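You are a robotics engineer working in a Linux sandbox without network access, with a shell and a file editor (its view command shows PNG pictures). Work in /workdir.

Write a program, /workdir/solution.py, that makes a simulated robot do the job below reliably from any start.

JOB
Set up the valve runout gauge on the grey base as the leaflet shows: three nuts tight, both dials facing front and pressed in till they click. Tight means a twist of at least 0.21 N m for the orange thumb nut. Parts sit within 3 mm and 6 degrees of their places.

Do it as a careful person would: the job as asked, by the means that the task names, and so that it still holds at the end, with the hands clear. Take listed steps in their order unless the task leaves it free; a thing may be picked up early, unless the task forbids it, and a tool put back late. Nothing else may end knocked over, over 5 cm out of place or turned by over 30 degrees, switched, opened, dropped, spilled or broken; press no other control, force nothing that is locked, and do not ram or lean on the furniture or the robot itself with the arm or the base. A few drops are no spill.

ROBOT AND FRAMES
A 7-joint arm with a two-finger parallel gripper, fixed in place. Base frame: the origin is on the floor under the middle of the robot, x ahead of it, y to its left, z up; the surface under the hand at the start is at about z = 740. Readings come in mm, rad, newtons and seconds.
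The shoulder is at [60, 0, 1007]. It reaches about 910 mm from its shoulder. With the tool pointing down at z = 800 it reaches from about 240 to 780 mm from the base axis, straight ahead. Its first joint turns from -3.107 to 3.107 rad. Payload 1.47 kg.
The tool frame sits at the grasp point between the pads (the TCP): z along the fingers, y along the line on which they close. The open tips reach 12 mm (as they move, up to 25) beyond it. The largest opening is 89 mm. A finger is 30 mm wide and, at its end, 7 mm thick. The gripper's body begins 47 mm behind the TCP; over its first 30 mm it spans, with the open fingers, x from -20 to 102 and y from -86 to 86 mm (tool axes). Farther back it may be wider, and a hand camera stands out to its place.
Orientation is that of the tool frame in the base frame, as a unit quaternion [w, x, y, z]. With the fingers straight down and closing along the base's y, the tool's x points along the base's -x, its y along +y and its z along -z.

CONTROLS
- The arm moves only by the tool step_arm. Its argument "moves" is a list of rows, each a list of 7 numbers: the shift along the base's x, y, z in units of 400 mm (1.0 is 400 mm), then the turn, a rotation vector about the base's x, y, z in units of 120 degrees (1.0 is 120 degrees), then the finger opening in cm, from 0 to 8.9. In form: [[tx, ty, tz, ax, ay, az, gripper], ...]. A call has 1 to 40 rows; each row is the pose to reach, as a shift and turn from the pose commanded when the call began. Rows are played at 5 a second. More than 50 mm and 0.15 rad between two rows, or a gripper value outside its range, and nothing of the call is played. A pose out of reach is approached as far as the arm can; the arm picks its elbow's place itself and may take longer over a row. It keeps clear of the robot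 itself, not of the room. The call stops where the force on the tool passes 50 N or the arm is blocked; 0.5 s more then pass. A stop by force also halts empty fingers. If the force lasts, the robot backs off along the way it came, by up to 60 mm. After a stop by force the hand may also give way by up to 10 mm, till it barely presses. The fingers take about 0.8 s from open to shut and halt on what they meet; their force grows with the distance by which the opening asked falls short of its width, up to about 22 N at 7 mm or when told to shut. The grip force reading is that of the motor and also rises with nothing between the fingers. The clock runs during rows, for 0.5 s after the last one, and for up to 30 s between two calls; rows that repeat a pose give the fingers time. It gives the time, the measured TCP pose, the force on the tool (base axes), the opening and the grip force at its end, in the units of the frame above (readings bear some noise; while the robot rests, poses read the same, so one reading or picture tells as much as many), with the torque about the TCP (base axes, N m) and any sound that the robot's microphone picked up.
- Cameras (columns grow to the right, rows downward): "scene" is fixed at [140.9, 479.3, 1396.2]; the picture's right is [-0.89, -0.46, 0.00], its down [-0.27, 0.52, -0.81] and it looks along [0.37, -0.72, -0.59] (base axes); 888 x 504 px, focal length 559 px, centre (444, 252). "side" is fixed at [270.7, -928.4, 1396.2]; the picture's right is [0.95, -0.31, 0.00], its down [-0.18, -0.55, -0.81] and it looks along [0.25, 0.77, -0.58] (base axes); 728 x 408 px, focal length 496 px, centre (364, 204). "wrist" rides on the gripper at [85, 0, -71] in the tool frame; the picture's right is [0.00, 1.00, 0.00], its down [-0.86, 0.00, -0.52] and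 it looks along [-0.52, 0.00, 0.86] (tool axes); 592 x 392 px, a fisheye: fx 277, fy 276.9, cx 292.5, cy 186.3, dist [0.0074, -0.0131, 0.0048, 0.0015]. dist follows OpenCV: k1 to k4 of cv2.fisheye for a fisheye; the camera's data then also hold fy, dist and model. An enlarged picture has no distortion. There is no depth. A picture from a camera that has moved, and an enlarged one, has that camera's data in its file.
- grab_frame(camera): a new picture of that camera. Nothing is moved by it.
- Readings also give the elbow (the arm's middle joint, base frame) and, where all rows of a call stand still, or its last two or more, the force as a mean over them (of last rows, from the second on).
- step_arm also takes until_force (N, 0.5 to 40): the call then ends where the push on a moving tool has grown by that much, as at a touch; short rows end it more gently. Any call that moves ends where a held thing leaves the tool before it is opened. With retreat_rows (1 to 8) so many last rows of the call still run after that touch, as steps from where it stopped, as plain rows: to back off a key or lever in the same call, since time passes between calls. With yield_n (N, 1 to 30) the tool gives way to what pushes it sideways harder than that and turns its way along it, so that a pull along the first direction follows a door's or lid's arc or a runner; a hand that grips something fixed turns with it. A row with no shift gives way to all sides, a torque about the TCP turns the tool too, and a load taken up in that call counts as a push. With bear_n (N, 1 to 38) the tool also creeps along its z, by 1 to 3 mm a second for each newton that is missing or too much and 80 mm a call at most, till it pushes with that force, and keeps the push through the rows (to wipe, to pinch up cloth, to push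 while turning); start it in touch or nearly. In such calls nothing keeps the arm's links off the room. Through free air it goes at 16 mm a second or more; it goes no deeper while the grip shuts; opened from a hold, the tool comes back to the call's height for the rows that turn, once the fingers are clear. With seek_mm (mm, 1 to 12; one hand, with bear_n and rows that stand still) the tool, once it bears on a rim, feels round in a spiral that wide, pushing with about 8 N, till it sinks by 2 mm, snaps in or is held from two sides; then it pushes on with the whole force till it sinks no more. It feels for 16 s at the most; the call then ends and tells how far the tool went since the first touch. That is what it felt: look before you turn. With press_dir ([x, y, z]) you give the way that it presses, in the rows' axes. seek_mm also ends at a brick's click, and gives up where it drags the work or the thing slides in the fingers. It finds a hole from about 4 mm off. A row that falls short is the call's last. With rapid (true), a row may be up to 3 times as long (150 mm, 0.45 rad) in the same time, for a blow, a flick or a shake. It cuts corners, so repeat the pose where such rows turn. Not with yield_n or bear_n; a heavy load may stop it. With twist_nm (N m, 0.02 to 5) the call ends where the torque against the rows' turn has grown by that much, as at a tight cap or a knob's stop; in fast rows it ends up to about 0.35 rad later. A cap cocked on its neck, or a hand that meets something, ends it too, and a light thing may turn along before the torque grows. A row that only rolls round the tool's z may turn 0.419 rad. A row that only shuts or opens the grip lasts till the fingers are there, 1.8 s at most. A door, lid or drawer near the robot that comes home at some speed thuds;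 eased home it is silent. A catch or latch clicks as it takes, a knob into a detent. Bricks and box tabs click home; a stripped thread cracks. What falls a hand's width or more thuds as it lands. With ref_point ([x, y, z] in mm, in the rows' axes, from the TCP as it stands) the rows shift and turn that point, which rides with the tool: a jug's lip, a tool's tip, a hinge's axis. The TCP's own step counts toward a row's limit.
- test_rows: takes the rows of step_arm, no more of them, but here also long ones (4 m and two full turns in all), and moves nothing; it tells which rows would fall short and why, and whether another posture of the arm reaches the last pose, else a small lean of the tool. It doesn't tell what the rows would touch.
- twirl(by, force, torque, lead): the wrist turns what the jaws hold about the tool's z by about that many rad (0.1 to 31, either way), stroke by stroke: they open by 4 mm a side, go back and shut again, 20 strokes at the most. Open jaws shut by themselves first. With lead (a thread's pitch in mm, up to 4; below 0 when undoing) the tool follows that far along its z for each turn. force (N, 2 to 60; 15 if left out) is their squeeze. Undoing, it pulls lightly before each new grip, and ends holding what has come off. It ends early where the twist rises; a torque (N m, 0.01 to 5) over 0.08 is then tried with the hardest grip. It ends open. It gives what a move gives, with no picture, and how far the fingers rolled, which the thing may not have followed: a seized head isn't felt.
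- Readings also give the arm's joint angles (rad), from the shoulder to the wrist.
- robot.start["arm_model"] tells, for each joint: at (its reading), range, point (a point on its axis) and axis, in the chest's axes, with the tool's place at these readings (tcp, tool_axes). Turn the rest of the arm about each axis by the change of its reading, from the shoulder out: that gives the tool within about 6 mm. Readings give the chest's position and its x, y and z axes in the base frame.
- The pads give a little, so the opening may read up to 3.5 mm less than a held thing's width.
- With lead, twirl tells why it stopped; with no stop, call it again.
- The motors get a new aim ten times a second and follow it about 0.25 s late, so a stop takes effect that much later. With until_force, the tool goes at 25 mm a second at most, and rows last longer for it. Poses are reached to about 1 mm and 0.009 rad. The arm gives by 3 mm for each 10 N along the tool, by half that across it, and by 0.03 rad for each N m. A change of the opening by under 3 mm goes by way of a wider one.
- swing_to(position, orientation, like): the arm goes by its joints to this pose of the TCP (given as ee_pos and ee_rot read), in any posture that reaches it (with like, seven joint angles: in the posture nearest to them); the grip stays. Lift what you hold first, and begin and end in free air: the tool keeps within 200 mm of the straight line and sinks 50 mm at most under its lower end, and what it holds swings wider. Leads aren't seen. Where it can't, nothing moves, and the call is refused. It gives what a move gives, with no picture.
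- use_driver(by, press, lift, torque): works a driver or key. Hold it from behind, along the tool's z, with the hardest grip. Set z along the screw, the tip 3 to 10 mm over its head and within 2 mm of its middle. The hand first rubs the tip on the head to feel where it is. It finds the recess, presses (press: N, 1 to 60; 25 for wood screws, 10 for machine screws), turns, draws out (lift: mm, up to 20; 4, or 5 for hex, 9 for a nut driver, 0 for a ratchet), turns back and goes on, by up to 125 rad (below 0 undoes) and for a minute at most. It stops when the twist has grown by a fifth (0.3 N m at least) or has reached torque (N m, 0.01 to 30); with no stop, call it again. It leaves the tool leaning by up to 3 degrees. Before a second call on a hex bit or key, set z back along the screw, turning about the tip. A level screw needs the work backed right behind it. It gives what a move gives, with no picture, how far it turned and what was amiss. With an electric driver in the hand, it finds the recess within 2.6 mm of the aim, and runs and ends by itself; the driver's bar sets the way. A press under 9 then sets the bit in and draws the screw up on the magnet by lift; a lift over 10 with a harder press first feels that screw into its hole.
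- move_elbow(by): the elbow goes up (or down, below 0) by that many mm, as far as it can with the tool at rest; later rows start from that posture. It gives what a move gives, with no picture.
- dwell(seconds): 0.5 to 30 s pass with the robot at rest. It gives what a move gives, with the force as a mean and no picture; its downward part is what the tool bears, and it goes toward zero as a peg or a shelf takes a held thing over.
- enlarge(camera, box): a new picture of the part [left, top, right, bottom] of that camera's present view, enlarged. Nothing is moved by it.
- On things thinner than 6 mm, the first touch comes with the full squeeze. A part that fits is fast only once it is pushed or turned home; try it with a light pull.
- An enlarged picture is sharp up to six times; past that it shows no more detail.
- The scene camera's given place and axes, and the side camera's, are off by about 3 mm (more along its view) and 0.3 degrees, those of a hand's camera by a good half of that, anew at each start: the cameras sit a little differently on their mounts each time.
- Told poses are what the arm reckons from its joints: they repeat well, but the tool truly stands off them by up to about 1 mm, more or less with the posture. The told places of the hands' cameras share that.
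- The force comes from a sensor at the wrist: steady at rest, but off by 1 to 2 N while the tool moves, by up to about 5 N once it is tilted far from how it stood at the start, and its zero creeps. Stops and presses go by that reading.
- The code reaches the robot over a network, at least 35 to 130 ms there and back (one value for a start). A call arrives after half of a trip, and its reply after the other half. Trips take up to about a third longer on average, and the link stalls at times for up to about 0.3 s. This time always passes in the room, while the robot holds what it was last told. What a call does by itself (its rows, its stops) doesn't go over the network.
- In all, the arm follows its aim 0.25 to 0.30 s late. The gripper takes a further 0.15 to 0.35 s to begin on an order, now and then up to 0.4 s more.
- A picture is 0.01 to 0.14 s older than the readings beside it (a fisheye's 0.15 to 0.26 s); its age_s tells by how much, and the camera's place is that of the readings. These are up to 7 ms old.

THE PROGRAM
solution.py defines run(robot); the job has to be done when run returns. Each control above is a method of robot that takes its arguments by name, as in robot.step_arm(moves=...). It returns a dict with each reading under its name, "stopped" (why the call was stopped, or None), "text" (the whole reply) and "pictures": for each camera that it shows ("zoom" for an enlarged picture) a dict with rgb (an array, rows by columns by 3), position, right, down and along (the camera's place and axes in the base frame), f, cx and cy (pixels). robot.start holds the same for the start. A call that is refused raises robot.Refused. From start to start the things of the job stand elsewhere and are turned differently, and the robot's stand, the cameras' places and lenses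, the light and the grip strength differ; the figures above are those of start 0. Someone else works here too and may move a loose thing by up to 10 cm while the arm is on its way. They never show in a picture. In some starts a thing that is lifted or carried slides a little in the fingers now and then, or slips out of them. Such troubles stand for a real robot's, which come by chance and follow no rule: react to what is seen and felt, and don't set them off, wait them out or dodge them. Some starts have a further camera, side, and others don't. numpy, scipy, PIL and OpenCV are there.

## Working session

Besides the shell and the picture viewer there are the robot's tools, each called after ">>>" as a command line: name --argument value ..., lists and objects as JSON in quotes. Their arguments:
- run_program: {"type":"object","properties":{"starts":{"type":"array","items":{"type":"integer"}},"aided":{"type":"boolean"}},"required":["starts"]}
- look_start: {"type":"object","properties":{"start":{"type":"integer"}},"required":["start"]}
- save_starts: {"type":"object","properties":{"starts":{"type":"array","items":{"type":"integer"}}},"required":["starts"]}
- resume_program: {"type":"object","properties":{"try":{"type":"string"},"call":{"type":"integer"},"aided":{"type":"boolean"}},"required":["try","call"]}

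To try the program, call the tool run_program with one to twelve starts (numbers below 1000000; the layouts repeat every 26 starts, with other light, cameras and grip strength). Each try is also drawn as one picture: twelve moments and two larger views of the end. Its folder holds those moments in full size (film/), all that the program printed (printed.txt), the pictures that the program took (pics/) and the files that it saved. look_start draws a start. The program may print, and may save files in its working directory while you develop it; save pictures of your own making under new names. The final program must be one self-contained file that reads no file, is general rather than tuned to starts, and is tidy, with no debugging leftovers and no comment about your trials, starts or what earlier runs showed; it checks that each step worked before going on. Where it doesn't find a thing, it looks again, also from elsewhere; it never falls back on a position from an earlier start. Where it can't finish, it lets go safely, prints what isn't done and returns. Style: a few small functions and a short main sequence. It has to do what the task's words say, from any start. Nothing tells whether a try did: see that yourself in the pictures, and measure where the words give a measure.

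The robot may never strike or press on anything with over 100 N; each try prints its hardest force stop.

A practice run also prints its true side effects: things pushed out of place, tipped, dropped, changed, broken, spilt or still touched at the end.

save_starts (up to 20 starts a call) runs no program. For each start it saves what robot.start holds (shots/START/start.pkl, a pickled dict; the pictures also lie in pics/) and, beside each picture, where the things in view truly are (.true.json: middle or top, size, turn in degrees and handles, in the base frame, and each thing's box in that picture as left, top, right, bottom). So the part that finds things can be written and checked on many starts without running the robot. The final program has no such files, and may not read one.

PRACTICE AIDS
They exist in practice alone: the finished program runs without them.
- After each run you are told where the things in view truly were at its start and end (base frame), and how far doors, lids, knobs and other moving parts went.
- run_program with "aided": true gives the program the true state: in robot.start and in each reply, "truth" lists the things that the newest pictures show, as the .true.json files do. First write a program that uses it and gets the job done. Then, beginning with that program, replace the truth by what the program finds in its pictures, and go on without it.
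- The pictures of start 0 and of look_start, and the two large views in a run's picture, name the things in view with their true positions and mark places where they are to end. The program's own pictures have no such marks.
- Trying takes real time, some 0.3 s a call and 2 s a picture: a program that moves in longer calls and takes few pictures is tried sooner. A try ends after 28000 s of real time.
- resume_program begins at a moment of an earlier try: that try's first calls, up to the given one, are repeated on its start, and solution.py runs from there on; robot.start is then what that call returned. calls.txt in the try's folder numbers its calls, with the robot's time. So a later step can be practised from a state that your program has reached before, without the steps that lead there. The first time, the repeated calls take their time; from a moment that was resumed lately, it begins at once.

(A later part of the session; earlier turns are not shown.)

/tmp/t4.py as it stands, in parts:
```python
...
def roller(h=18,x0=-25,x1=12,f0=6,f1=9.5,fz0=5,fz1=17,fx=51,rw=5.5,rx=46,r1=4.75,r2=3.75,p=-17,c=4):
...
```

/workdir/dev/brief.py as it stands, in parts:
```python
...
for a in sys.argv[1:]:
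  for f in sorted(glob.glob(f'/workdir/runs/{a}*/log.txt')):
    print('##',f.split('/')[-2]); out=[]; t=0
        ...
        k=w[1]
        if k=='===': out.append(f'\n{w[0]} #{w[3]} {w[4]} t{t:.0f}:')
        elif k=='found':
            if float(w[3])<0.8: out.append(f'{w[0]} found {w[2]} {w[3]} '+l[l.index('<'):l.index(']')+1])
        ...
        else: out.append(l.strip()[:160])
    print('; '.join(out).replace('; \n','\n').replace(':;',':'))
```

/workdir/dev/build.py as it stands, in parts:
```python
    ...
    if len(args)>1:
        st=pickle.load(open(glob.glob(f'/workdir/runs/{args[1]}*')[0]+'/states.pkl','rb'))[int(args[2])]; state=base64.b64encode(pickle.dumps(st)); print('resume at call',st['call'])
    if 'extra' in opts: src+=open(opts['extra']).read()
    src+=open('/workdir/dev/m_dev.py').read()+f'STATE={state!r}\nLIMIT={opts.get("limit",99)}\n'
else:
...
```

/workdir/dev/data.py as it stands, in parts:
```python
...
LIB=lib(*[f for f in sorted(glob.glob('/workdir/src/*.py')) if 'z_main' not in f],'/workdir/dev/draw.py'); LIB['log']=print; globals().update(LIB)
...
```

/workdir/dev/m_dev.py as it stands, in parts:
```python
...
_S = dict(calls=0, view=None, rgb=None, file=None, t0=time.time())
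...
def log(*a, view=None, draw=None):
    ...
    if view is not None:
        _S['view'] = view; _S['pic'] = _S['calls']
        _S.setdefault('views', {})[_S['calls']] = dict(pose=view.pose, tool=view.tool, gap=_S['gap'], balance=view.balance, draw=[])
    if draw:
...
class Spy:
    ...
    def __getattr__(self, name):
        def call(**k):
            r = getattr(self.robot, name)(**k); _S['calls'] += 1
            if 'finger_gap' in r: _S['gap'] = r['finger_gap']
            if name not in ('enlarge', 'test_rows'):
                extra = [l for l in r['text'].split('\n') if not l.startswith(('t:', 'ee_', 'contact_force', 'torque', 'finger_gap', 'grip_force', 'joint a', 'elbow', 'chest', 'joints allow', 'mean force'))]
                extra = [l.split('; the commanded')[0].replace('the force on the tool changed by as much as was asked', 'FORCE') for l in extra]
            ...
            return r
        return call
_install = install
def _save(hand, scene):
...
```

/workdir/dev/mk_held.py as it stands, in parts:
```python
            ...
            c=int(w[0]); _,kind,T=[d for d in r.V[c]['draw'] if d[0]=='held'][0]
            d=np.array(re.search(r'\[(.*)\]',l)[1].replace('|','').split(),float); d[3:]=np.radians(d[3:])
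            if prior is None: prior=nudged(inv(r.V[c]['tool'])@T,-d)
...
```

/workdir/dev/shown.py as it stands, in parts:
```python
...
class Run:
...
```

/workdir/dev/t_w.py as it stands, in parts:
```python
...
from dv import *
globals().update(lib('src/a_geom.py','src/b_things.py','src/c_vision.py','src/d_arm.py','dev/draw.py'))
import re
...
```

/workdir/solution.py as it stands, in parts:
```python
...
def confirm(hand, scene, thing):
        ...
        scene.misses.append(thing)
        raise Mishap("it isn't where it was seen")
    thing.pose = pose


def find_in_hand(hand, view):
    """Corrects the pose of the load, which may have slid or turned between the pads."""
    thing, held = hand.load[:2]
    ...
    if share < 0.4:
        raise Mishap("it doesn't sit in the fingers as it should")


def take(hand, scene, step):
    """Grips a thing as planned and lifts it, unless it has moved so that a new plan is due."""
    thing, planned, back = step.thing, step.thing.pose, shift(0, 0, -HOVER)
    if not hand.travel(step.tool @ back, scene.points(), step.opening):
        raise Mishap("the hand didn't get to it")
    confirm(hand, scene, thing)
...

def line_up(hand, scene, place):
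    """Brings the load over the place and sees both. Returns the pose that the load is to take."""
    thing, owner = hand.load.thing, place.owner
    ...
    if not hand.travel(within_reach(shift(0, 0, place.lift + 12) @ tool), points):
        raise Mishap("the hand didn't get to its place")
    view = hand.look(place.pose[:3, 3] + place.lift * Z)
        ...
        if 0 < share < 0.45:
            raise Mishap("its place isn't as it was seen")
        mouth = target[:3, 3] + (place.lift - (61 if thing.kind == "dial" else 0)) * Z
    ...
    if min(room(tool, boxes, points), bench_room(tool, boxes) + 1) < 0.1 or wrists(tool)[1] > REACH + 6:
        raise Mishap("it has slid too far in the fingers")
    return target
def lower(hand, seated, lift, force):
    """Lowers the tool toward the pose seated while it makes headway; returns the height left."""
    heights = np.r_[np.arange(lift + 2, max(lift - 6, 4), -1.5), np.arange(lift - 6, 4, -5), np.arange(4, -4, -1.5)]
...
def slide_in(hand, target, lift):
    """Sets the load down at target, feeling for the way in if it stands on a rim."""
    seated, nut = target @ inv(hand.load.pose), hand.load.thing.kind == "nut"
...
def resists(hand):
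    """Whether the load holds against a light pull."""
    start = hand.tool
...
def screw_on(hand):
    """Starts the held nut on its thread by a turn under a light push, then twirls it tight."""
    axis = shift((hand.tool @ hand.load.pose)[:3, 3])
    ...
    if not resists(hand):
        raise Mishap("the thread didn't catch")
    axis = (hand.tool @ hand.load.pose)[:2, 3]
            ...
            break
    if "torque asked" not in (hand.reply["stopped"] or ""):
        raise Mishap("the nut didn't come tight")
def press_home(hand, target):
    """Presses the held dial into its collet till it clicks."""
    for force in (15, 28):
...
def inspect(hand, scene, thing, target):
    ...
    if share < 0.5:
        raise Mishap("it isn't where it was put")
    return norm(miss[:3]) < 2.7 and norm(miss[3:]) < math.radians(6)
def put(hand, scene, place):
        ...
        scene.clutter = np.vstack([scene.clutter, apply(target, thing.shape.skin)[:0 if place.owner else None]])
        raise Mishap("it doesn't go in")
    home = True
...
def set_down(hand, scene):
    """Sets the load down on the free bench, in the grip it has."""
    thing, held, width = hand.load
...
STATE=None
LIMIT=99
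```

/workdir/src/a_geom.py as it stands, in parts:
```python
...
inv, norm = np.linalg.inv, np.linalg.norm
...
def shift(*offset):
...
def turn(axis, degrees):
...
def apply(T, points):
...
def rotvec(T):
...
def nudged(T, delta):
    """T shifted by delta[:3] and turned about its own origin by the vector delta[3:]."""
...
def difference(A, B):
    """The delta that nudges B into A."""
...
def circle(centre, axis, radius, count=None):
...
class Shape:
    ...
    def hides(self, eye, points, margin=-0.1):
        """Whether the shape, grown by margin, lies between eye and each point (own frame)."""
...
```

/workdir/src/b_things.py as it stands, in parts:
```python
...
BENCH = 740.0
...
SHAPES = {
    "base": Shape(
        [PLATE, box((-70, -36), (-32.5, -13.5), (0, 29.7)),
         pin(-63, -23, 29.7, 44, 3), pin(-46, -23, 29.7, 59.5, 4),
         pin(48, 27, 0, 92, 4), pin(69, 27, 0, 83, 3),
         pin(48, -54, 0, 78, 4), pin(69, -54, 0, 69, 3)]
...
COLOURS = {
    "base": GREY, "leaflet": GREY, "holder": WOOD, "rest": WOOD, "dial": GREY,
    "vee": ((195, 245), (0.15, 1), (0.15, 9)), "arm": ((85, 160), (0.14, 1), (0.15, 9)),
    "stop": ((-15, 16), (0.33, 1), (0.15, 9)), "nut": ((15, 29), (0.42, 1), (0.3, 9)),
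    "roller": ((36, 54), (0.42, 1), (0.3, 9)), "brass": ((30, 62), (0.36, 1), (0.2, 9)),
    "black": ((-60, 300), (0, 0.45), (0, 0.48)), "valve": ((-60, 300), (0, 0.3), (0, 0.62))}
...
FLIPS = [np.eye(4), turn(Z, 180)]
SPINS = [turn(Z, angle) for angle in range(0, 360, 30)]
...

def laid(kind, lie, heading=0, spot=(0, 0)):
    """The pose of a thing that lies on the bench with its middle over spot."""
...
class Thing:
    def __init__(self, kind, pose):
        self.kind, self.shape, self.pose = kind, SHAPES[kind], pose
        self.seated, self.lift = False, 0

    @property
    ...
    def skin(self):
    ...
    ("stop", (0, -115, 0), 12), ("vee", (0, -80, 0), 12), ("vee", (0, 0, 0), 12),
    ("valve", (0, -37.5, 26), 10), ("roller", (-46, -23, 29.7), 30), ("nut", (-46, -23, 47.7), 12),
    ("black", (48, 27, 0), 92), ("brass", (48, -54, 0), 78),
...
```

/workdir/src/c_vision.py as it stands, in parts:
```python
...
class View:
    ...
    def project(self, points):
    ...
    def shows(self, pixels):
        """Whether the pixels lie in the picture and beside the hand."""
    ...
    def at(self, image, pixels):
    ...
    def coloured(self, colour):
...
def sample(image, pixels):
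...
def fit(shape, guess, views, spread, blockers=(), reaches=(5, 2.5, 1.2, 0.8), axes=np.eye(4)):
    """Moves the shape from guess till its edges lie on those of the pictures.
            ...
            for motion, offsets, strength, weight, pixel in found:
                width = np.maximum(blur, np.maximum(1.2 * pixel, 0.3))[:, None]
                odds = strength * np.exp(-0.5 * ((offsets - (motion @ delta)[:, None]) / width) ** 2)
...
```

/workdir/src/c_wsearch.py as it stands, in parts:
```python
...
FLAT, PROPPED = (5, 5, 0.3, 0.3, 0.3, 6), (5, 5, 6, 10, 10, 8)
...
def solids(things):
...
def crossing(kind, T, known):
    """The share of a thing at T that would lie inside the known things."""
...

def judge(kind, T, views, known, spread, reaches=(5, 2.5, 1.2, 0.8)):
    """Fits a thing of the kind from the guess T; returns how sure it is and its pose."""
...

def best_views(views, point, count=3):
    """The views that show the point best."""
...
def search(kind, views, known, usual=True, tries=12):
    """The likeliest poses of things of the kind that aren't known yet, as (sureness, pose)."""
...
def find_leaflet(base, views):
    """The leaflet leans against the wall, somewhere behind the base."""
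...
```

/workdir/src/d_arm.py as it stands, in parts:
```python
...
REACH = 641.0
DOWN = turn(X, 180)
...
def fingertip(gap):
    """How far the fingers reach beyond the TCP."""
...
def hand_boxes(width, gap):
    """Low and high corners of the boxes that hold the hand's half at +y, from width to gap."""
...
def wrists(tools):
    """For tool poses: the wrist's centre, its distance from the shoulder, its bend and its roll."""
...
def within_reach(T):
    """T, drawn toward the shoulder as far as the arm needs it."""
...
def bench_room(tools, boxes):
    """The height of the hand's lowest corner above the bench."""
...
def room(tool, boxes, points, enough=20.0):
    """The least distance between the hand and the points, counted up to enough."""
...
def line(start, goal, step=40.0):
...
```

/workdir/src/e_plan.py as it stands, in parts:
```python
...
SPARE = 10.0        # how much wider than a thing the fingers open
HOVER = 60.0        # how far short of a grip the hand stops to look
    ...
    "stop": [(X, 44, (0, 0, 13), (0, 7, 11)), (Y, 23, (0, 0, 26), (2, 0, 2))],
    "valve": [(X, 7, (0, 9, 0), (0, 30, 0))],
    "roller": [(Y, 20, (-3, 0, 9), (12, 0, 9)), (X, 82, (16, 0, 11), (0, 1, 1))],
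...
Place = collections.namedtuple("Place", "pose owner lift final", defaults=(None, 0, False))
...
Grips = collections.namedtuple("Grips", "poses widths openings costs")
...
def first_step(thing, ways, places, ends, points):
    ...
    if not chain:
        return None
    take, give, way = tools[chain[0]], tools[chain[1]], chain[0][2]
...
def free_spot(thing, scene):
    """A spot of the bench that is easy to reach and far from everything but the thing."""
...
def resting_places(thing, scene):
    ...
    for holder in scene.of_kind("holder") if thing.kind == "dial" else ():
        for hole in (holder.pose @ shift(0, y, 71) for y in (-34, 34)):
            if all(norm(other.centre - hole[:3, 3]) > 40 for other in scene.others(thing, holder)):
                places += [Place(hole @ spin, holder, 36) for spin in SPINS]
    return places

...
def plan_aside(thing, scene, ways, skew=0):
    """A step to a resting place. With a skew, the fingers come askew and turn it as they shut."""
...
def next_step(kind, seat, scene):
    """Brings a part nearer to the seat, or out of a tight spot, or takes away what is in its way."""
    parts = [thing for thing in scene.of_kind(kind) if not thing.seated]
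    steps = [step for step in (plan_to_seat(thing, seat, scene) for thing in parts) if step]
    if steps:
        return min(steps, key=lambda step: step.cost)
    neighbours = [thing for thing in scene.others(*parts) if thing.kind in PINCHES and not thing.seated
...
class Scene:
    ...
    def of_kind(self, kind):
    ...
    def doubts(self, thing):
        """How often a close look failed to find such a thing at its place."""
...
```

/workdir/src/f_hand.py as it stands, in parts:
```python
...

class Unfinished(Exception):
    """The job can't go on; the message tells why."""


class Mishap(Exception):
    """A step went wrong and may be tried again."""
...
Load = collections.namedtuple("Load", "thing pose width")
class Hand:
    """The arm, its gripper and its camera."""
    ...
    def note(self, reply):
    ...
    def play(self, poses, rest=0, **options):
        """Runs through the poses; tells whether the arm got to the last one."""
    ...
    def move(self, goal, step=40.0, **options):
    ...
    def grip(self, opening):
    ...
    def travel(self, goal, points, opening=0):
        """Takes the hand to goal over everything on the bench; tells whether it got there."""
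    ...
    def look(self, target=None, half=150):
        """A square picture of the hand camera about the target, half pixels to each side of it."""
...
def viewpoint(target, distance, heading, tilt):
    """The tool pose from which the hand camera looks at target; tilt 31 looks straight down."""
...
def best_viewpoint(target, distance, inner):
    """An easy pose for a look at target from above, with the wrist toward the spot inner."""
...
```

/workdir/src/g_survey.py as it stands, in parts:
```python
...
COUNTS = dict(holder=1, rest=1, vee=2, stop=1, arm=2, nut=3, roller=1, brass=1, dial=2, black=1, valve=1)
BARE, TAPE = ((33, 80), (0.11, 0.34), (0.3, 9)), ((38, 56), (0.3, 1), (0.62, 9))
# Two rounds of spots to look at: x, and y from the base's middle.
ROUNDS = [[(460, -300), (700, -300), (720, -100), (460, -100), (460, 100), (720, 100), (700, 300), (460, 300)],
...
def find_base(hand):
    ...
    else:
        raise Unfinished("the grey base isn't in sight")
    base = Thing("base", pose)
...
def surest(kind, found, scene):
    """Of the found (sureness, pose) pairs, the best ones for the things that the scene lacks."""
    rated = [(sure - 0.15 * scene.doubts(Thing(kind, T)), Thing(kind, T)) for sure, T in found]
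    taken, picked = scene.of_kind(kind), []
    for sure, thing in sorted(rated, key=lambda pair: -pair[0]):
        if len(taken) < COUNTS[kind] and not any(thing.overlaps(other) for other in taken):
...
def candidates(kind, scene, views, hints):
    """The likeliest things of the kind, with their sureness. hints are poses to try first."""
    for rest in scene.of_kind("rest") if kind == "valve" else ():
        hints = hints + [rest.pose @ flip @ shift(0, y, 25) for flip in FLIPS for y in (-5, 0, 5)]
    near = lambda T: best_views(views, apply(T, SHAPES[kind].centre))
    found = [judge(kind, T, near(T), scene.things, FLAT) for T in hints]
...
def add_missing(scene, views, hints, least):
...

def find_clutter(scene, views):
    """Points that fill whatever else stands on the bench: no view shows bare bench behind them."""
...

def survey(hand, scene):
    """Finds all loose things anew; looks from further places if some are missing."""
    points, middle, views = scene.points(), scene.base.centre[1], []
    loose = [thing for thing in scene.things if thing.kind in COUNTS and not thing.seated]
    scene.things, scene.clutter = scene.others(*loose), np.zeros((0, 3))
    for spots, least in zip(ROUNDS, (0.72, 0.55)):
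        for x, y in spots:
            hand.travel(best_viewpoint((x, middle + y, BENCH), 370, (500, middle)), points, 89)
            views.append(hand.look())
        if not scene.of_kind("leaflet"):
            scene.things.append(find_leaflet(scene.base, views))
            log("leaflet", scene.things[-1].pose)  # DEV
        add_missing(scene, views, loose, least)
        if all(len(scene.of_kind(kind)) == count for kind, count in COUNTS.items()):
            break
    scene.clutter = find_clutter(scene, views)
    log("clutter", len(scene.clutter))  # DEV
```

```bash
cd /workdir; python3 - <<'E'
p='src/c_wsearch.py'; s=open(p).read()
a=s.index('def judge('); b=s.index('def best_views')
s=s[:a]+'''def colour_match(kind, T, views, known):
    """How far a thing at T would have its colour, where the views show it."""
    shape, matches = SHAPES[kind], []
    core = apply(T, 0.25 * shape.centre + 0.75 * shape.skin[::5])
    for view in views:
        points = core
        for other, place in solids(known):
            points = points[~other.hides(apply(inv(place), view.pose[:3, 3]), apply(inv(place), points))]
        pixels = view.project(points)[0]
        matches += list(view.at(view.coloured(COLOURS[kind]), pixels[view.shows(pixels)]))
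    enough = 0.22 if kind in ("valve", "dial") else 0.5
    return min(1, sum(matches) / max(len(matches), len(core) / 2) / enough)


def wrong_side(T, views):
    """The share of the views in which a dial at T shows its other side: only the face has a hub."""
    wrong = []
    for view in views:
        sight = apply(inv(T), view.pose[:3, 3])
        rings = [circle(8.4 * np.sign(sight[0]) * X, X, radius) for radius in (0.6, 1.4, 4.5)]
        pixels = view.project(apply(T, rings))[0]
        if abs(sight[0]) > 0.4 * norm(sight) and view.shows(pixels).all():
            light = sample(view.log, pixels).mean(2)
            wrong.append((np.percentile(light[2], 15) - light[:2].min() > 0.09) != (sight[0] < 0))
    return np.mean(wrong or 0)


def judge(kind, T, views, known, spread, reaches=(5, 2.5, 1.2, 0.8)):
    """Fits a thing of the kind from the guess T; returns how sure it is and its pose."""
    T, share = fit(SHAPES[kind], T, views, spread, solids(known), reaches)
    sunk = max(0, BENCH - 1.5 - apply(T, SHAPES[kind].vertices)[:, 2].min())
    flaws = 3 * crossing(kind, T, known) + sunk / 20 + (0.3 * wrong_side(T, views) if kind == "dial" else 0)
    return share * colour_match(kind, T, views, known) ** 0.5 - flaws, T


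def propped(kind, sure, T, views, known):
    """Tries whether a thing that fits poorly as it lies at T is propped up on something."""
    shape, tries = SHAPES[kind], [(sure + 0.04, T)]
    level = np.delete(T[:3, :3].T, abs(T[2, :3]).argmax(), axis=0)
    centre = shift(apply(T, shape.centre))
    for axis in (0 * Z, *level, *-level) if 0.3 < sure < 0.9 else ():
        tilted = centre @ turn(axis, 14) @ inv(centre) @ T
        rise = max(0, BENCH - apply(tilted, shape.vertices)[:, 2].min())
        tries.append(judge(kind, shift(0, 0, rise) @ tilted, views, known, PROPPED))
    best, T = max(tries, key=lambda pair: pair[0])
    return max(sure, best - 0.04), T


'''+s[b:]
open(p,'w').write(s)

p='src/b_things.py'; s=open(p).read()
s=s.replace('''        self.kind, self.shape, self.pose = kind, SHAPES[kind], pose
        self.seated, self.lift = False, 0
''','''        self.kind, self.shape, self.pose = kind, SHAPES[kind], pose
        self.seated, self.lift = False, 0
''')
s=s.replace('''def laid(kind''','''# Where a thing lies or stands in its wooden keeper.
KEEPERS = {"valve": ("rest", [flip @ shift(0, y, 25) for flip in FLIPS for y in (-5, 0, 5)]),
           "dial": ("holder", [shift(0, y, 71) @ spin for y in (-34, 34) for spin in SPINS])}


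def laid(kind''')
s=s.replace('''

# Where a thing lies or stands in its''','''
# Where a thing lies or stands in its''')
s=s.replace('''("valve", (0, -37.5, 26), 10)''','''("valve", (0, -38, 26), 10)''')
open(p,'w').write(s)

p='src/e_plan.py'; s=open(p).read()
s=s.replace('''"valve": [(X, 7, (0, 9, 0), (0, 30, 0))]''','''"valve": [(X, 7, (0, 5, 0), (0, 26, 0))]''')
s=s.replace('''        for hole in (holder.pose @ shift(0, y, 71) for y in (-34, 34)):
            if all(norm(other.centre - hole[:3, 3]) > 40 for other in scene.others(thing, holder)):
                places += [Place(hole @ spin, holder, 36) for spin in SPINS]
''','''        for pose in holder.pose @ np.array(KEEPERS["dial"][1]):
            if all(norm(other.centre - pose[:3, 3]) > 40 for other in scene.others(thing, holder)):
                places.append(Place(pose, holder, 36))
''')
s+='''
    def open_seats(self):
        """The seats that are still empty, in the leaflet's order, as (kind, place)."""
        seats = []
        for kind, spot, lift in SEATS:
            pose = self.base.pose @ shift(spot)
            near = lambda thing: norm(thing.pose[:3, 3] - pose[:3, 3])
            if not any(thing.seated and near(thing) < 10 for thing in self.of_kind(kind)):
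                arms = self.of_kind("arm") if kind == "dial" else []
                seats.append((kind, Place(pose, min(arms, key=near, default=self.base), lift, True)))
        return seats
'''
open(p,'w').write(s)

p='src/g_survey.py'; s=open(p).read()
s=s.replace('''    rated = [(sure - 0.15 * scene.doubts(Thing(kind, T)), Thing(kind, T)) for sure, T in found]
    taken, picked = scene.of_kind(kind), []
''','''    rated, taken, picked = [], scene.of_kind(kind), []
    for sure, T in found:
        thing = Thing(kind, T)
        astray = abs(thing.centre[1] - scene.base.centre[1]) > WORKPLACE
        rated.append((sure - 0.2 * astray - 0.06 * scene.doubts(thing), thing))
''')
s=s.replace('''    for rest in scene.of_kind("rest") if kind == "valve" else ():
        hints = hints + [rest.pose @ flip @ shift(0, y, 25) for flip in FLIPS for y in (-5, 0, 5)]
    near''','''    keeper, places = KEEPERS.get(kind, (None, []))
    hints = hints + [thing.pose @ place for thing in scene.of_kind(keeper) for place in places]
    near''')
s=s.replace('''# Two rounds of spots''','''WORKPLACE = 360.0   # how far the parts are laid out to either side of the base's middle
# Two rounds of spots''')
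s=s.replace('''    loose = [thing for thing in scene.things if thing.kind in COUNTS and not thing.seated]
    scene.things, scene.clutter = scene.others(*loose), np.zeros((0, 3))
    for spots, least in zip(ROUNDS, (0.72, 0.55)):''','''    loose = [thing for thing in scene.things if thing.kind in COUNTS and not thing.seated]
    scene.things, scene.clutter = scene.others(*loose), np.zeros((0, 3))
    for spots, least in zip(ROUNDS, (0.75, 0.58)):''')
s=s.replace('''        add_missing(scene, views, loose, least)
''','''        check_valve(scene, views)
        add_missing(scene, views, loose, least)
''')
s=s.replace('''def find_clutter''','''def check_valve(scene, views):
    """Till the roller holds it down, the valve may have been knocked out of the vees."""
    for valve in scene.of_kind("valve") if not any(r.seated for r in scene.of_kind("roller")) else ():
        sure, pose = judge("valve", valve.pose, best_views(views, valve.centre), scene.others(valve), FLAT)
        log("valve check", sure, difference(pose, valve.pose))  # DEV
        if valve.seated and (sure < 0.55 or norm(pose[:3, 3] - valve.pose[:3, 3]) > 3):
            scene.things.remove(valve)


def find_clutter''')
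open(p,'w').write(s)
E
cat > src/h_work.py <<'E'


# ---------------------------------------------------------------- taking and setting parts

PITCH, TIGHT = 1.25, 0.32       # the nuts' thread (mm) and the twist that they get (N m)
# How far short of its seat a part is set down, to be screwed or pushed home from there.
LEAD_IN = {"nut": (0, 0, 8), "valve": (0, 3, 0)}


def best_fit(shape, guesses, views, spread, margin, **options):
    """The fit from the first guess, unless a fit from another is better by the margin."""
    first = fit(shape, guesses[0], views, spread, **options)
    others = [fit(shape, guess, views, spread, **options) for guess in guesses[1:] if first[1] + margin < 1]
    away = lambda T: norm(apply(T, shape.vertices) - apply(guesses[0], shape.vertices), axis=1).mean()
    return max([pair for pair in others if pair[1] > first[1] + margin],
               key=lambda pair: pair[1] - 0.006 * away(pair[0]), default=first)


def side_views(hand, scene, thing):
    """A further view for the valve, which the gripping hand sees only along its stem."""
    if thing.kind != "valve":
        return []
    across = math.degrees(math.atan2(thing.pose[1, 0], thing.pose[0, 0]))
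    tools = np.array([viewpoint(thing.centre, 230, across + side, 0) for side in (0, 180)])
    hand.travel(within_reach(tools[np.argmin(wrists(tools)[1] + 50 * abs(wrists(tools)[3]))]), scene.points(), 89)
    return [hand.look(thing.centre)]


def confirm(scene, thing, views):
    """Corrects the pose of a loose thing by close views of it."""
    others = scene.others(thing)
    guesses = [shift(x, y, 0) @ thing.pose for x, y in itertools.product((0, -7, 7), repeat=2)]
    pose = best_fit(thing.shape, guesses, views, (4, 4, 0.7, 1, 1, 5), 0.04, blockers=solids(others))[0]
    sure, pose = judge(thing.kind, pose, views, others, (0.5,) * 6, (0.8,))
    if thing.kind == "dial":
        sure, pose = propped(thing.kind, sure, pose, views, others)
    log("confirm", thing.kind, sure, difference(pose, thing.pose), draw=[(thing.shape, pose)])  # DEV
    if sure < max(0.64, 0.8 - 0.08 * scene.doubts(thing)) - thing.shape.glint / 20:
        scene.misses.append(thing)
        raise Mishap("it isn't where it was seen")
    thing.pose = pose


def find_in_hand(hand, view, margin=0.15):
    """Corrects the pose of the load, which may have slid or turned between the pads."""
    thing, held = hand.load[:2]
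    pads = shift(0, 0, fingertip(hand.gap) - 8)
    guesses = [hand.tool @ shift(x, 0, z) @ pads @ turn(Y, angle) @ inv(pads) @ held
               for x, z, angle in itertools.product((0, -7, 7), (0, -7, 7), (0, -14, 14))]
    twist = 3 if thing.kind == "dial" else 0.4
    pose, share = best_fit(thing.shape, guesses, [view], (3, 0.5, 2, twist, 4, twist), margin, axes=hand.tool)
    log("held", share, difference(inv(hand.tool) @ pose, held), draw=[(thing.shape, pose)])  # DEV
    if share < 0.4:
        raise Mishap("it doesn't sit in the fingers as it should")
    thing.pose, hand.load = pose, hand.load._replace(pose=inv(hand.tool) @ pose)


def take(hand, scene, step):
    """Grips a thing as planned and lifts it, unless it has moved so that a new plan is due."""
    thing, planned, back = step.thing, step.thing.pose, shift(0, 0, -HOVER)
    views = side_views(hand, scene, thing)
    if not hand.travel(step.tool @ back, scene.points(), step.opening):
        raise Mishap("the hand didn't get to it")
    confirm(scene, thing, views + [hand.look(thing.centre)])
    tool = thing.pose @ inv(planned) @ step.tool
    if norm((tool - step.tool)[:3, 3]) > 4 or norm(rotvec(tool @ inv(step.tool))) > 0.1:
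        return
    above = tool @ shift(0, 0, 10 - HOVER)
    if hand.play(line(hand.tool, above) + line(above, tool, 5), rest=1, until_force=6):
        hand.grip(0)
    log("gripped", hand.gap, step.width, hand.force, difference(hand.tool, tool))  # DEV
    if not hand.opening and -3.5 < hand.gap - step.width < 2.5:
        slack = (inv(hand.tool) @ tool)[:3, 3] * (1, 0, 1)
        hand.load = Load(thing, shift(slack) @ step.held, step.width)
        lifted = within_reach(shift(0, 0, max(45, thing.lift + 10)) @ hand.tool)
        if hand.move(lifted, 5, rest=3, until_force=15) or not hand.reply["stopped"]:
            return
    hand.grip(step.opening)
    hand.move(hand.tool @ back)
    raise Mishap("the grip failed")


def line_up(hand, scene, place, margin):
    """Brings the load over the place and sees both. Returns the pose that the load is to take."""
    thing, owner, target = hand.load.thing, place.owner, place.pose
    tool, points = target @ inv(hand.load.pose), scene.points(thing)
    if not hand.travel(within_reach(shift(0, 0, place.lift + 12) @ tool), points):
        raise Mishap("the hand didn't get to its place")
    view = hand.look(target[:3, 3] + place.lift * Z)
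    if thing.kind != "valve":
        find_in_hand(hand, view, margin)
    if owner:
        seen, share = fit(owner.shape, owner.pose, [view], (1.5, 1.5, 1, 0.1, 0.1, 2), solids(scene.others(owner)))
        log("owner", share, difference(seen, owner.pose), draw=[(owner.shape, seen)])  # DEV
        if 0 < share < 0.45:
            raise Mishap("its place isn't as it was seen")
        mouth = target[:3, 3] + (place.lift - (61 if thing.kind == "dial" else 0)) * Z
        target = shift(apply(seen @ inv(owner.pose), mouth) - mouth) @ target
    tool, boxes = target @ inv(hand.load.pose), hand_boxes(hand.gap, hand.gap)
    if min(room(tool, boxes, points), bench_room(tool, boxes) + 1) < 0.1 or wrists(tool)[1] > REACH + 6:
        raise Mishap("it has slid too far in the fingers")
    return target


def lower(hand, seated, lift, force):
    """Lowers the tool toward the pose seated while it makes headway; returns the height left."""
    heights = np.r_[np.arange(lift + 2, max(lift - 6, 4), -1.5), np.arange(lift - 6, 4, -5),
                    np.arange(4, -4, -1.5)]
    free, left = hand.force, hand.tool[2, 3] - seated[2, 3]
    for _ in range(6):
        before = left
        hand.play([shift(0, 0, h) @ seated for h in heights[heights < left]], until_force=force)
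        left = hand.tool[2, 3] - seated[2, 3]
        log("lowered", difference(hand.tool, seated), hand.force - free)  # DEV
        if left < 1.5 or before - left < 0.7:
            break
        seated = shift((hand.tool - seated)[:2, 3] + 0.15 * (hand.force - free)[:2], 0) @ seated
    return left


def slide_in(hand, target, lift):
    """Sets the load down at target, feeling for the way in if it stands on a rim."""
    seated, kind = target @ inv(hand.load.pose), hand.load.thing.kind
    hand.move(shift(0, 0, lift + 5) @ seated, rest=2)
    left = lower(hand, seated, lift, 7 if lift and kind not in LEAD_IN else 3)
    if left > max(2.2, lift - 6) and lift and kind != "valve":
        hand.play([], rest=2, bear_n=8, seek_mm=3, press_dir=[0, 0, -1])
        log("sought", difference(hand.tool, seated), hand.force)  # DEV
        left = lower(hand, shift((hand.tool - seated)[:2, 3], 0) @ seated, lift, 7)
    return left


def resists(hand):
    """Whether the load holds against a light pull."""
    start = hand.tool
    hand.move(shift(0, 0, 4) @ start, 0.8, until_force=3)
    fast = bool(hand.reply["stopped"])
    hand.move(start, 1)
    return fast


def screw_on(hand, target):
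    """Starts the held nut on its thread by a turn under a light push, then twirls it tight."""
    axis = shift((hand.tool @ hand.load.pose)[:3, 3])
    spun = lambda start, degrees: [axis @ turn(-Z, angle) @ inv(axis) @ start
                                   for angle in np.linspace(0, degrees, 2 + int(abs(degrees) / 7.5))[1:]]
    hand.play(spun(hand.tool, min(0, -60 - math.degrees(hand.joints[6]))))
    hand.play(spun(hand.tool, 200), bear_n=3)
    if not resists(hand):
        raise Mishap("the thread didn't catch")
    axis = (hand.tool @ hand.load.pose)[:2, 3]
    hand.grip(38)
    roll = math.degrees(math.atan2(hand.tool[1, 0], hand.tool[0, 0]))
    hand.move(shift(axis, hand.tool[2, 3]) @ turn(Z, roll) @ DOWN, rest=1)
    for _ in range(6):
        hand.note(hand.robot.twirl(by=31, force=15, torque=TIGHT, lead=PITCH))
        if hand.reply["stopped"]:
            break
    return "torque asked" in (hand.reply["stopped"] or "")


def press_home(hand, target):
    """Presses the held dial into its collet till it clicks."""
    for force in (15, 28):
        if not hand.clicked:
            left = (hand.tool @ hand.load.pose - target)[2, 3]
            hand.move(shift(0, 0, -left - 9) @ hand.tool, 1.5, until_force=force)
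            log("pressed", difference(hand.tool @ hand.load.pose, target))  # DEV
    return hand.clicked or resists(hand)


def push_to_anvil(hand, target):
    """Slides the held valve along the vees till its tip touches the stop."""
    start = shift(0, 0, 0.7) @ hand.tool
    hand.play([start] + line(start, shift(-9 * target[:3, 1]) @ start, 0.7), until_force=3)
    log("pushed", difference(hand.tool, start), hand.force)  # DEV
    return True


def inspect(hand, scene, thing, final):
    """Looks where the thing has come to rest; tells whether that is where it was put."""
    target, views = thing.pose, [hand.look(thing.centre)]
    views += side_views(hand, scene, thing) if final else []
    guesses = [shift(0, 0, height) @ target for height in (0, 4, 8, 12)]
    spread = (1.5, 1.5, 3, 3, 3, 4) if thing.kind != "valve" or final else FLAT
    thing.pose, share = best_fit(thing.shape, guesses, views, spread, 0.1, blockers=solids(scene.others(thing)))
    miss = difference(thing.pose, target)
    log("inspect", share, miss, draw=[(thing.shape, thing.pose)])  # DEV
    if share < 0.5:
        raise Mishap("it isn't where it was put")
    return norm(miss[:3]) < 2.7 and norm(miss[3:]) < math.radians(6)


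def put(hand, scene, place):
    """Sets the load in its place, screws or pushes it home if it needs that, and lets go."""
    thing, width = hand.load.thing, hand.load.width
    finish = place.final and {"nut": screw_on, "dial": press_home, "valve": push_to_anvil}.get(thing.kind)
    lead = shift(LEAD_IN.get(thing.kind, (0, 0, 0)) if place.final else (0, 0, 0))
    lift, hand.clicked = place.lift - (lead[2, 3]), False
    for margin in (0.15, 0.05, 0):
        target = line_up(hand, scene, place, margin)
        left = slide_in(hand, target @ lead, lift)
        if left < (8 if finish is press_home else 4 if thing.kind == "valve" or not lift else 2.5):
            break
        hand.move(shift(0, 0, lift + 8 - left) @ hand.tool, 10)
    else:
        raise Mishap("it doesn't go in")
    home = finish(hand, target) if finish else True
    hand.grip(min(width + SPARE, 89))
    hand.move(hand.tool @ shift(0, 0, -HOVER), 20, rest=4)
    thing.pose, thing.lift = target, place.lift
    if inspect(hand, scene, thing, place.final) and home and place.final:
        thing.pose, thing.seated = place.pose, True


def set_down(hand, scene):
    """Sets the load down on the free bench, in the grip it has."""
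    thing, held, width = hand.load
    thing.pose, opening = hand.tool @ held, min(width + SPARE, 89)
    step = plan_aside(thing, scene, Grips(inv(held)[None], *np.array([[width], [opening], [0]])))
    if step and not step.place.owner:
        pose = step.place.pose
    else:
        pose = laid(thing.kind, shift(-thing.pose[:3, 3]) @ thing.pose, 0, free_spot(thing, scene))
    tool = pose @ inv(held)
    hand.travel(shift(0, 0, 25) @ tool, scene.points(thing))
    hand.move(shift(0, 0, -8) @ tool, 2, until_force=4)
    hand.grip(opening)
    hand.move(hand.tool @ shift(0, 0, -HOVER), 20)
    thing.pose = pose


def advance(hand, scene):
    """Does one carry toward the first empty seat. After a mishap the bench is surveyed anew."""
    if hand.load:
        set_down(hand, scene)
    if scene.stale:
        survey(hand, scene)
    scene.stale = True
    step = next_step(*scene.open_seats()[0], scene)
    take(hand, scene, step)
    if hand.load:
        if step.thing.kind != "valve":
            find_in_hand(hand, hand.look(hand.tool[:3, 3]))
        put(hand, scene, step.place)
    scene.stale = False
E
cat > src/z_main.py <<'E'


def run(robot):
    hand, tries, trouble = Hand(robot), collections.Counter(), "it doesn't stay in its place"
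    base = find_base(hand)
    if not base:
        print("Nothing is fitted: the grey base isn't in sight.")
        return
    scene = Scene(base)
    while (seats := scene.open_seats()) and tries[len(seats)] < 10:
        tries[len(seats)] += 1
        try:
            advance(hand, scene)
        except Mishap as mishap:
            trouble = str(mishap)
            log("MISHAP", trouble)  # DEV
    with contextlib.suppress(Mishap):
        if hand.load:
            set_down(hand, scene)
    hand.move(within_reach(shift(0, 0, 100) @ hand.tool))
    if seats:
        print(f"Not fitted: {', '.join(kind for kind, _ in seats)} ({trouble}).")
E
python3 - <<'E'
p='/workdir/src/f_hand.py'; s=open(p).read()
s=s.replace('''class Unfinished(Exception):
    """The job can't go on; the message tells why."""


''','')
open(p,'w').write(s)
p='/workdir/src/g_survey.py'; s=open(p).read()
s=s.replace('''        raise Unfinished("the grey base isn't in sight")''','''        return None''')
open(p,'w').write(s)
p='/workdir/src/e_plan.py'; s=open(p).read()
s=s.replace('''    parts = [thing for thing in scene.of_kind(kind) if not thing.seated]
''','''    parts = [thing for thing in scene.of_kind(kind) if not thing.seated]
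    if not parts:
        raise Mishap("it isn't on the bench")
''')
open(p,'w').write(s)
p='/workdir/dev/m_dev.py'; s=open(p).read()
a=s.index('_install = install'); 
s=s[:a]+'''_advance = advance
def advance(hand, scene):
    states = _S.setdefault('states', {}); index = len(states)
    states[index] = dict(call=_S['calls'], things=[(t.kind, t.pose, t.seated) for t in scene.things], clutter=scene.clutter,
        load=hand.load and (scene.things.index(hand.load.thing), hand.load.pose, hand.load.width),
        mount=hand.mount_error, balance=hand.balance, stale=scene.stale, opening=hand.opening, lens={k: v for k, v in hand.lens.items() if k != 'rgb'})
    pickle.dump(states, open('states.pkl', 'wb'))
    log('=== state', index, scene.open_seats()[0][0], 'real', round(time.time() - _S['t0']))
    _advance(hand, scene)
_run = run
def run(robot):
    global find_base, SEATS, Scene
    _S['t0'] = time.time()
    if STATE:
        st = pickle.loads(base64.b64decode(STATE)); _S['calls'] = st['call']; _S['gap'] = robot.start['finger_gap']
        robot.start.setdefault('pictures', {})['wrist'] = dict(st['lens'], rgb=np.zeros((392, 592, 3)))
        def find_base(hand):
            things = [Thing(k, T) for k, T, _ in st['things']]
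            for t, s in zip(things, st['things']): t.seated = s[2]
            scene = _Scene(things[0]); scene.things, scene.clutter = things, st['clutter']
            hand.mount_error, hand.balance, hand.opening, scene.stale = st['mount'], st['balance'], st['opening'], st.get('stale', False)
            if st.get('load'): hand.load = Load(things[st['load'][0]], *st['load'][1:])
            return scene
        _Scene = Scene
        Scene = lambda base: base
    SEATS = SEATS[:LIMIT]
    try: _run(Spy(robot))
    except Exception: log(traceback.format_exc()); print(traceback.format_exc()[-200:])
    log('end real', round(time.time() - _S['t0']))
'''
s=s.replace('''            if 'finger_gap' in r: _S['gap'] = r['finger_gap']
''','''            if 'finger_gap' in r: _S['gap'] = r['finger_gap']
            if r.get('truth') and name == 'enlarge': _S['truth'] = r['truth']
''')
s=s.replace("balance=view.balance, draw=[])","balance=view.balance, draw=[], truth=_S.get('truth'))")
open(p,'w').write(s)
E
python3 dev/build.py dev; sed -n '/^def advance/,$p' src/h_work.py | head -3
```

```text
def advance(hand, scene):
    """Does one carry toward the first empty seat. After a mishap the bench is surveyed anew."""
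    if hand.load:
```

```bash
cd /workdir; python3 - <<'E'
p='src/g_survey.py'; s=open(p).read()
a=s.index('def check_valve'); b=s.index('def find_clutter')
s=s[:a]+s[b:]
a=s.index('def survey')
s=s[:a]+'''def survey(hand, scene):
    """Finds anew all that lies loose, the valve too till the roller holds it down."""
    points, middle, views = scene.points(), scene.base.centre[1], []
    clamped = any(roller.seated for roller in scene.of_kind("roller"))
    loose = [thing for thing in scene.things
             if thing.kind in COUNTS and (not thing.seated or thing.kind == "valve" and not clamped)]
    scene.things, scene.clutter = scene.others(*loose), np.zeros((0, 3))
    for spots, least in zip(ROUNDS, (0.75, 0.58)):
        for x, y in spots:
            hand.travel(best_viewpoint((x, middle + y, BENCH), 370, (500, middle)), points, 89)
            views.append(hand.look())
        if not scene.of_kind("leaflet"):
            scene.things.append(find_leaflet(scene.base, views))
            log("leaflet", scene.things[-1].pose)  # DEV
        add_missing(scene, views, loose, least)
        if all(len(scene.of_kind(kind)) == count for kind, count in COUNTS.items()):
            break
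    for old, valve in itertools.product(loose, scene.of_kind("valve")):
        if old.seated and abs(apply(old.pose, (-65 * Y, 65 * Y)) - apply(valve.pose, (-65 * Y, 65 * Y))).max() < 2.5:
            valve.pose, valve.seated = old.pose, True
    scene.clutter = find_clutter(scene, views)
    log("clutter", len(scene.clutter))  # DEV
'''
open(p,'w').write(s)
s=open('dev/brief.py').read()
s=s.replace("out.append(f'\\n{w[0]} #{w[3]} {w[4]} t{t:.0f}:')","out.append(f'\\n{w[0]} #{w[3]} {w[4]} t{t:.0f}:')")
s=s.replace("print('; '.join(out).replace('; \\n','\\n').replace(':;',':'))","""txt='; '.join(out).replace('; \\n','\\n').replace(':;',':')
    print(re.sub(r'\\n\\d+ #(\\d+) (\\w+) t\\d+:(?=\\n)',r' |\\1 \\2',txt))""")
open('dev/brief.py','w').write(s)
E
python3 dev/build.py dev; cd dev; cat > t_conf.py <<'E'
from shown import *
import re
LIB['log']=lambda *a,**k: print(c,*[x.round(1)*1 if isinstance(x,np.ndarray) else x for x in a[1:3]], a[3][:3].round(1), np.degrees(a[3][3:]).round(1))
for name in sys.argv[2:]:
    r=Run(name); print(name); S=pickle.load(open(r.f+'/states.pkl','rb'))
    for l in open(r.f+'/log.txt'):
        w=l.split()
        if len(w)>2 and w[1]=='confirm' and w[2]==sys.argv[1]:
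            c=int(w[0]); _,kind,T=r.V[c]['draw'][0]
            d=np.array(re.search(r'\[(.*)\]',l)[1].replace('|','').split(),float); d[3:]=np.radians(d[3:])
            st=[s for s in S.values() if s['call']<=c][-1]; things=[Thing(k,P) for k,P,se in st['things'] if k!=kind or se]
            scene=Scene(things[0]); th=Thing(kind,nudged(T,-d)); scene.things=things+[th]
            try: confirm(scene,th,[r.view(c)])
            except Mishap: print('  no')
E
python3 t_conf.py valve 015_start0 015_start4 015_start12 015_start7; python3 t_conf.py dial 015_start0 015_start12 015_start7
```

```text
015_start0
106 valve 0.7712751345766129 [0.2 1.  0. ] [ 0.4 -0.   0.5]
138 valve 0.792831015938623 [ 0.8 -1.9 -0.1] [0.  0.  0.1]
165 valve 0.6687226981719315 [ -0.2 -13.3  -0.2] [-0.4  0.   0.1]
167 valve 0.6937049317875279 [ 0.2 -1.3 -0. ] [-0.   0.  -0.1]
181 valve 0.8211995144905255 [ 0.2  5.8 -0.2] [-1.6  0.  -0.1]
185 valve 0.8622778267210862 [-0.1  0.2 -0.2] [-0.8 -0.   0. ]
015_start4
76 valve 0.7297005137611743 [2.8 0.2 0.1] [-0.   0.1  1.1]
125 valve 0.5986315879295311 [ 0.6 -0.2  0. ] [-0.  -0.   0.8]
  no
170 valve 0.7232660309421698 [ 0.5  1.7 -0. ] [ 0.1 -0.1  0.5]
015_start12
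75 valve 0.8218797168317665 [ 0.4 -0.6  0.1] [ 0.2 -0.1  0.4]
107 valve 0.5958967389865385 [0.8 0.3 0. ] [-0.  -0.   1.7]
  no
129 valve 0.5319169112693103 [-0.4  5.9  0.1] [ 1.2  0.  -0.9]
  no
151 valve 0.6964631656665904 [ 0.3 -5.5  0.1] [ 0.1 -0.   0.3]
153 valve 0.6110900433541716 [-0.2 -0.1 -0.1] [0.2 0.  0.1]
  no
015_start7
115 valve 0.7657445400392268 [-0.1  0.9  0.2] [0.3 0.1 0.8]
015_start0
369 dial 0.9612600519695638 [ 0.4 -1.1  0. ] [ 0.1 -0.2 -1.1]
383 dial 0.9340893121185012 [ 0.5  0.8 -0.3] [ 0.2  0.  -1.2]
399 dial 0.8789981023997969 [ 0.9 -1.1 -0. ] [ 0.3  0.4 -0.6]
419 dial 0.06357018464115943 [ 0.6 -3.4 -0.2] [ 0.2  0.  -1.2]
  no
475 dial 0.3575538020048895 [-0.1 -0.3  0.5] [ 2.6 -0.2 -4.7]
  no
015_start12
310 dial 0.852596474020008 [1.7 0.1 0.2] [ 0.1 -0.3 -0.4]
324 dial 0.9381639437395135 [ 2.6 -3.8 -1.5] [14.1  2.2 16.6]
328 dial 0.887504893021201 [-0.5  0.5 -2.3] [12.5  3.2  8.2]
377 dial 0.9321713667260587 [ 1.1 -0.2  0. ] [0.2 0.  0.7]
392 dial 0.8986891170296467 [ 1.7 -0.4  0.9] [2.5 1.8 1.1]
414 dial 0.05517929803854083 [-1.5 -6.5 -0.2] [-0.1  0.   0.4]
  no
435 dial 0.066571798402914 [ 0.9 -0.5 -0.1] [ 0.2 -0.2 -0.7]
  no
456 dial 0.07854550306630437 [-0.3 -7.3  0.3] [ 0.4 -0.1  0.7]
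  no
476 dial 0.2644532573569445 [ 0.9 -3.4 -0.1] [-0.6  0.2  4.5]
  no
497 dial 0.3048733295489944 [ 0.7 -1.4 -0.4] [-0.4  0.5  0.4]
  no
533 dial 0.028649344771495562 [ 0.4 -1.3 -0.2] [0.1 0.1 1.2]
  no
572 dial 0.38382950939968735 [ 0.8 -0.4 -0.1] [ 0.1 -0.2  0.1]
  no
611 dial 0.15663625686634353 [-1.2 -3.5  0.2] [ 0.5 -0.2 -4.1]
  no
015_start7
304 dial 0.9264875448686102 [-0.5 -0.6  0.1] [ 0.1 -0.  -0.3]
319 dial 0.18822651564667464 [ 0.3 -1.   0. ] [ 0.2  0.2 -1.2]
  no
341 dial 0.19409569406439692 [-0.7 -7.6  0.1] [-0.3  0.1 -1.2]
  no
362 dial 0.28322759754324806 [-1.2 -1.2 -0.4] [0.2 0.3 4.3]
  no
382 dial 0.04143981276544779 [-0.9 -0.1 -0.1] [0.  0.1 1.4]
  no
403 dial 0.16328382544617331 [-0.8 -1.  -0.1] [-0.2 -0.3  3.7]
  no
423 dial 0.0944723350676473 [-1.1 -6.5 -0.1] [0.1 0.1 5.4]
  no
460 dial 0.8793805746046495 [ 0.7 -1.6 -2.1] [-6.2 -3.  -4. ]
496 dial 0.5659492234841577 [-0.1  0.1 -0.1] [-0.1  0.   3.6]
  no
510 dial 0.4867484920006337 [-0.4  0.9  8.3] [19.6 -2.9  1.9]
  no
532 dial 0.2366019266708636 [ 0.3 -0.4 -0.3] [-0.6 -0.5 -0.9]
  no
552 dial 0.2740688492230397 [ 0.6  2.  -0.3] [ 0.3  0.1 -1.9]
  no
571 dial 0.25662077565191516 [ 1.5  1.7 -0.4] [ 0.4 -0.3 -0.8]
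  no
```

```bash
cd /workdir; sed -i 's|width = np.maximum(blur, np.maximum(1.2 \* pixel, 0.3))\[:, None\]|width = np.maximum(1.2 * pixel, max(blur, 0.3 + shape.glint / 10))[:, None]|' src/c_vision.py; cd dev; python3 t_conf.py valve 015_start0 015_start4 015_start12 015_start7; S=500 Z=1.5 python3 shown.py 015_start4 125 76 170 015_start12 107 129 153
```

```text
015_start0
106 valve 0.8100074727840405 [0.3 1.1 0.1] [ 0.3 -0.   0.5]
138 valve 0.8327741736745237 [ 0.8 -1.8 -0.1] [0.  0.  0.1]
165 valve 0.7440721046176257 [  0.1 -13.3  -0.3] [-0.4  0.   0.6]
167 valve 0.7783190443691016 [ 0.3 -1.9  0.1] [0.2 0.  0.2]
181 valve 0.8394646495777704 [ 0.3  5.2 -0.2] [ 0.1  0.  -0.3]
185 valve 0.9309930786650962 [-0.1  0.2 -0.2] [-0.6 -0.   0. ]
015_start4
76 valve 0.7810037623211997 [2.8 0.2 0.1] [-0.   0.1  1.1]
125 valve 0.6767746062331604 [ 0.5 -0.4 -0.1] [-0.  -0.   0.9]
170 valve 0.7692744844376599 [ 0.7  1.9 -0.1] [ 0.1 -0.1  0.5]
015_start12
75 valve 0.870411917160349 [ 0.6 -0.4  0.1] [ 0.1 -0.1  0.5]
107 valve 0.6584249019379066 [ 0.9  0.1 -0. ] [-0.1 -0.   1.7]
129 valve 0.6307523707827709 [-0.3  6.   0.1] [ 0.8  0.  -0.2]
  no
151 valve 0.7329518391711048 [ 0.4 -5.5  0. ] [ 0.1 -0.   0.3]
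153 valve 0.6804112288873102 [-0.1  0.2 -0.1] [ 0.   0.  -0.1]
015_start7
115 valve 0.7938412969285202 [-0.2  0.9  0.1] [0.3 0.1 0.7]
```

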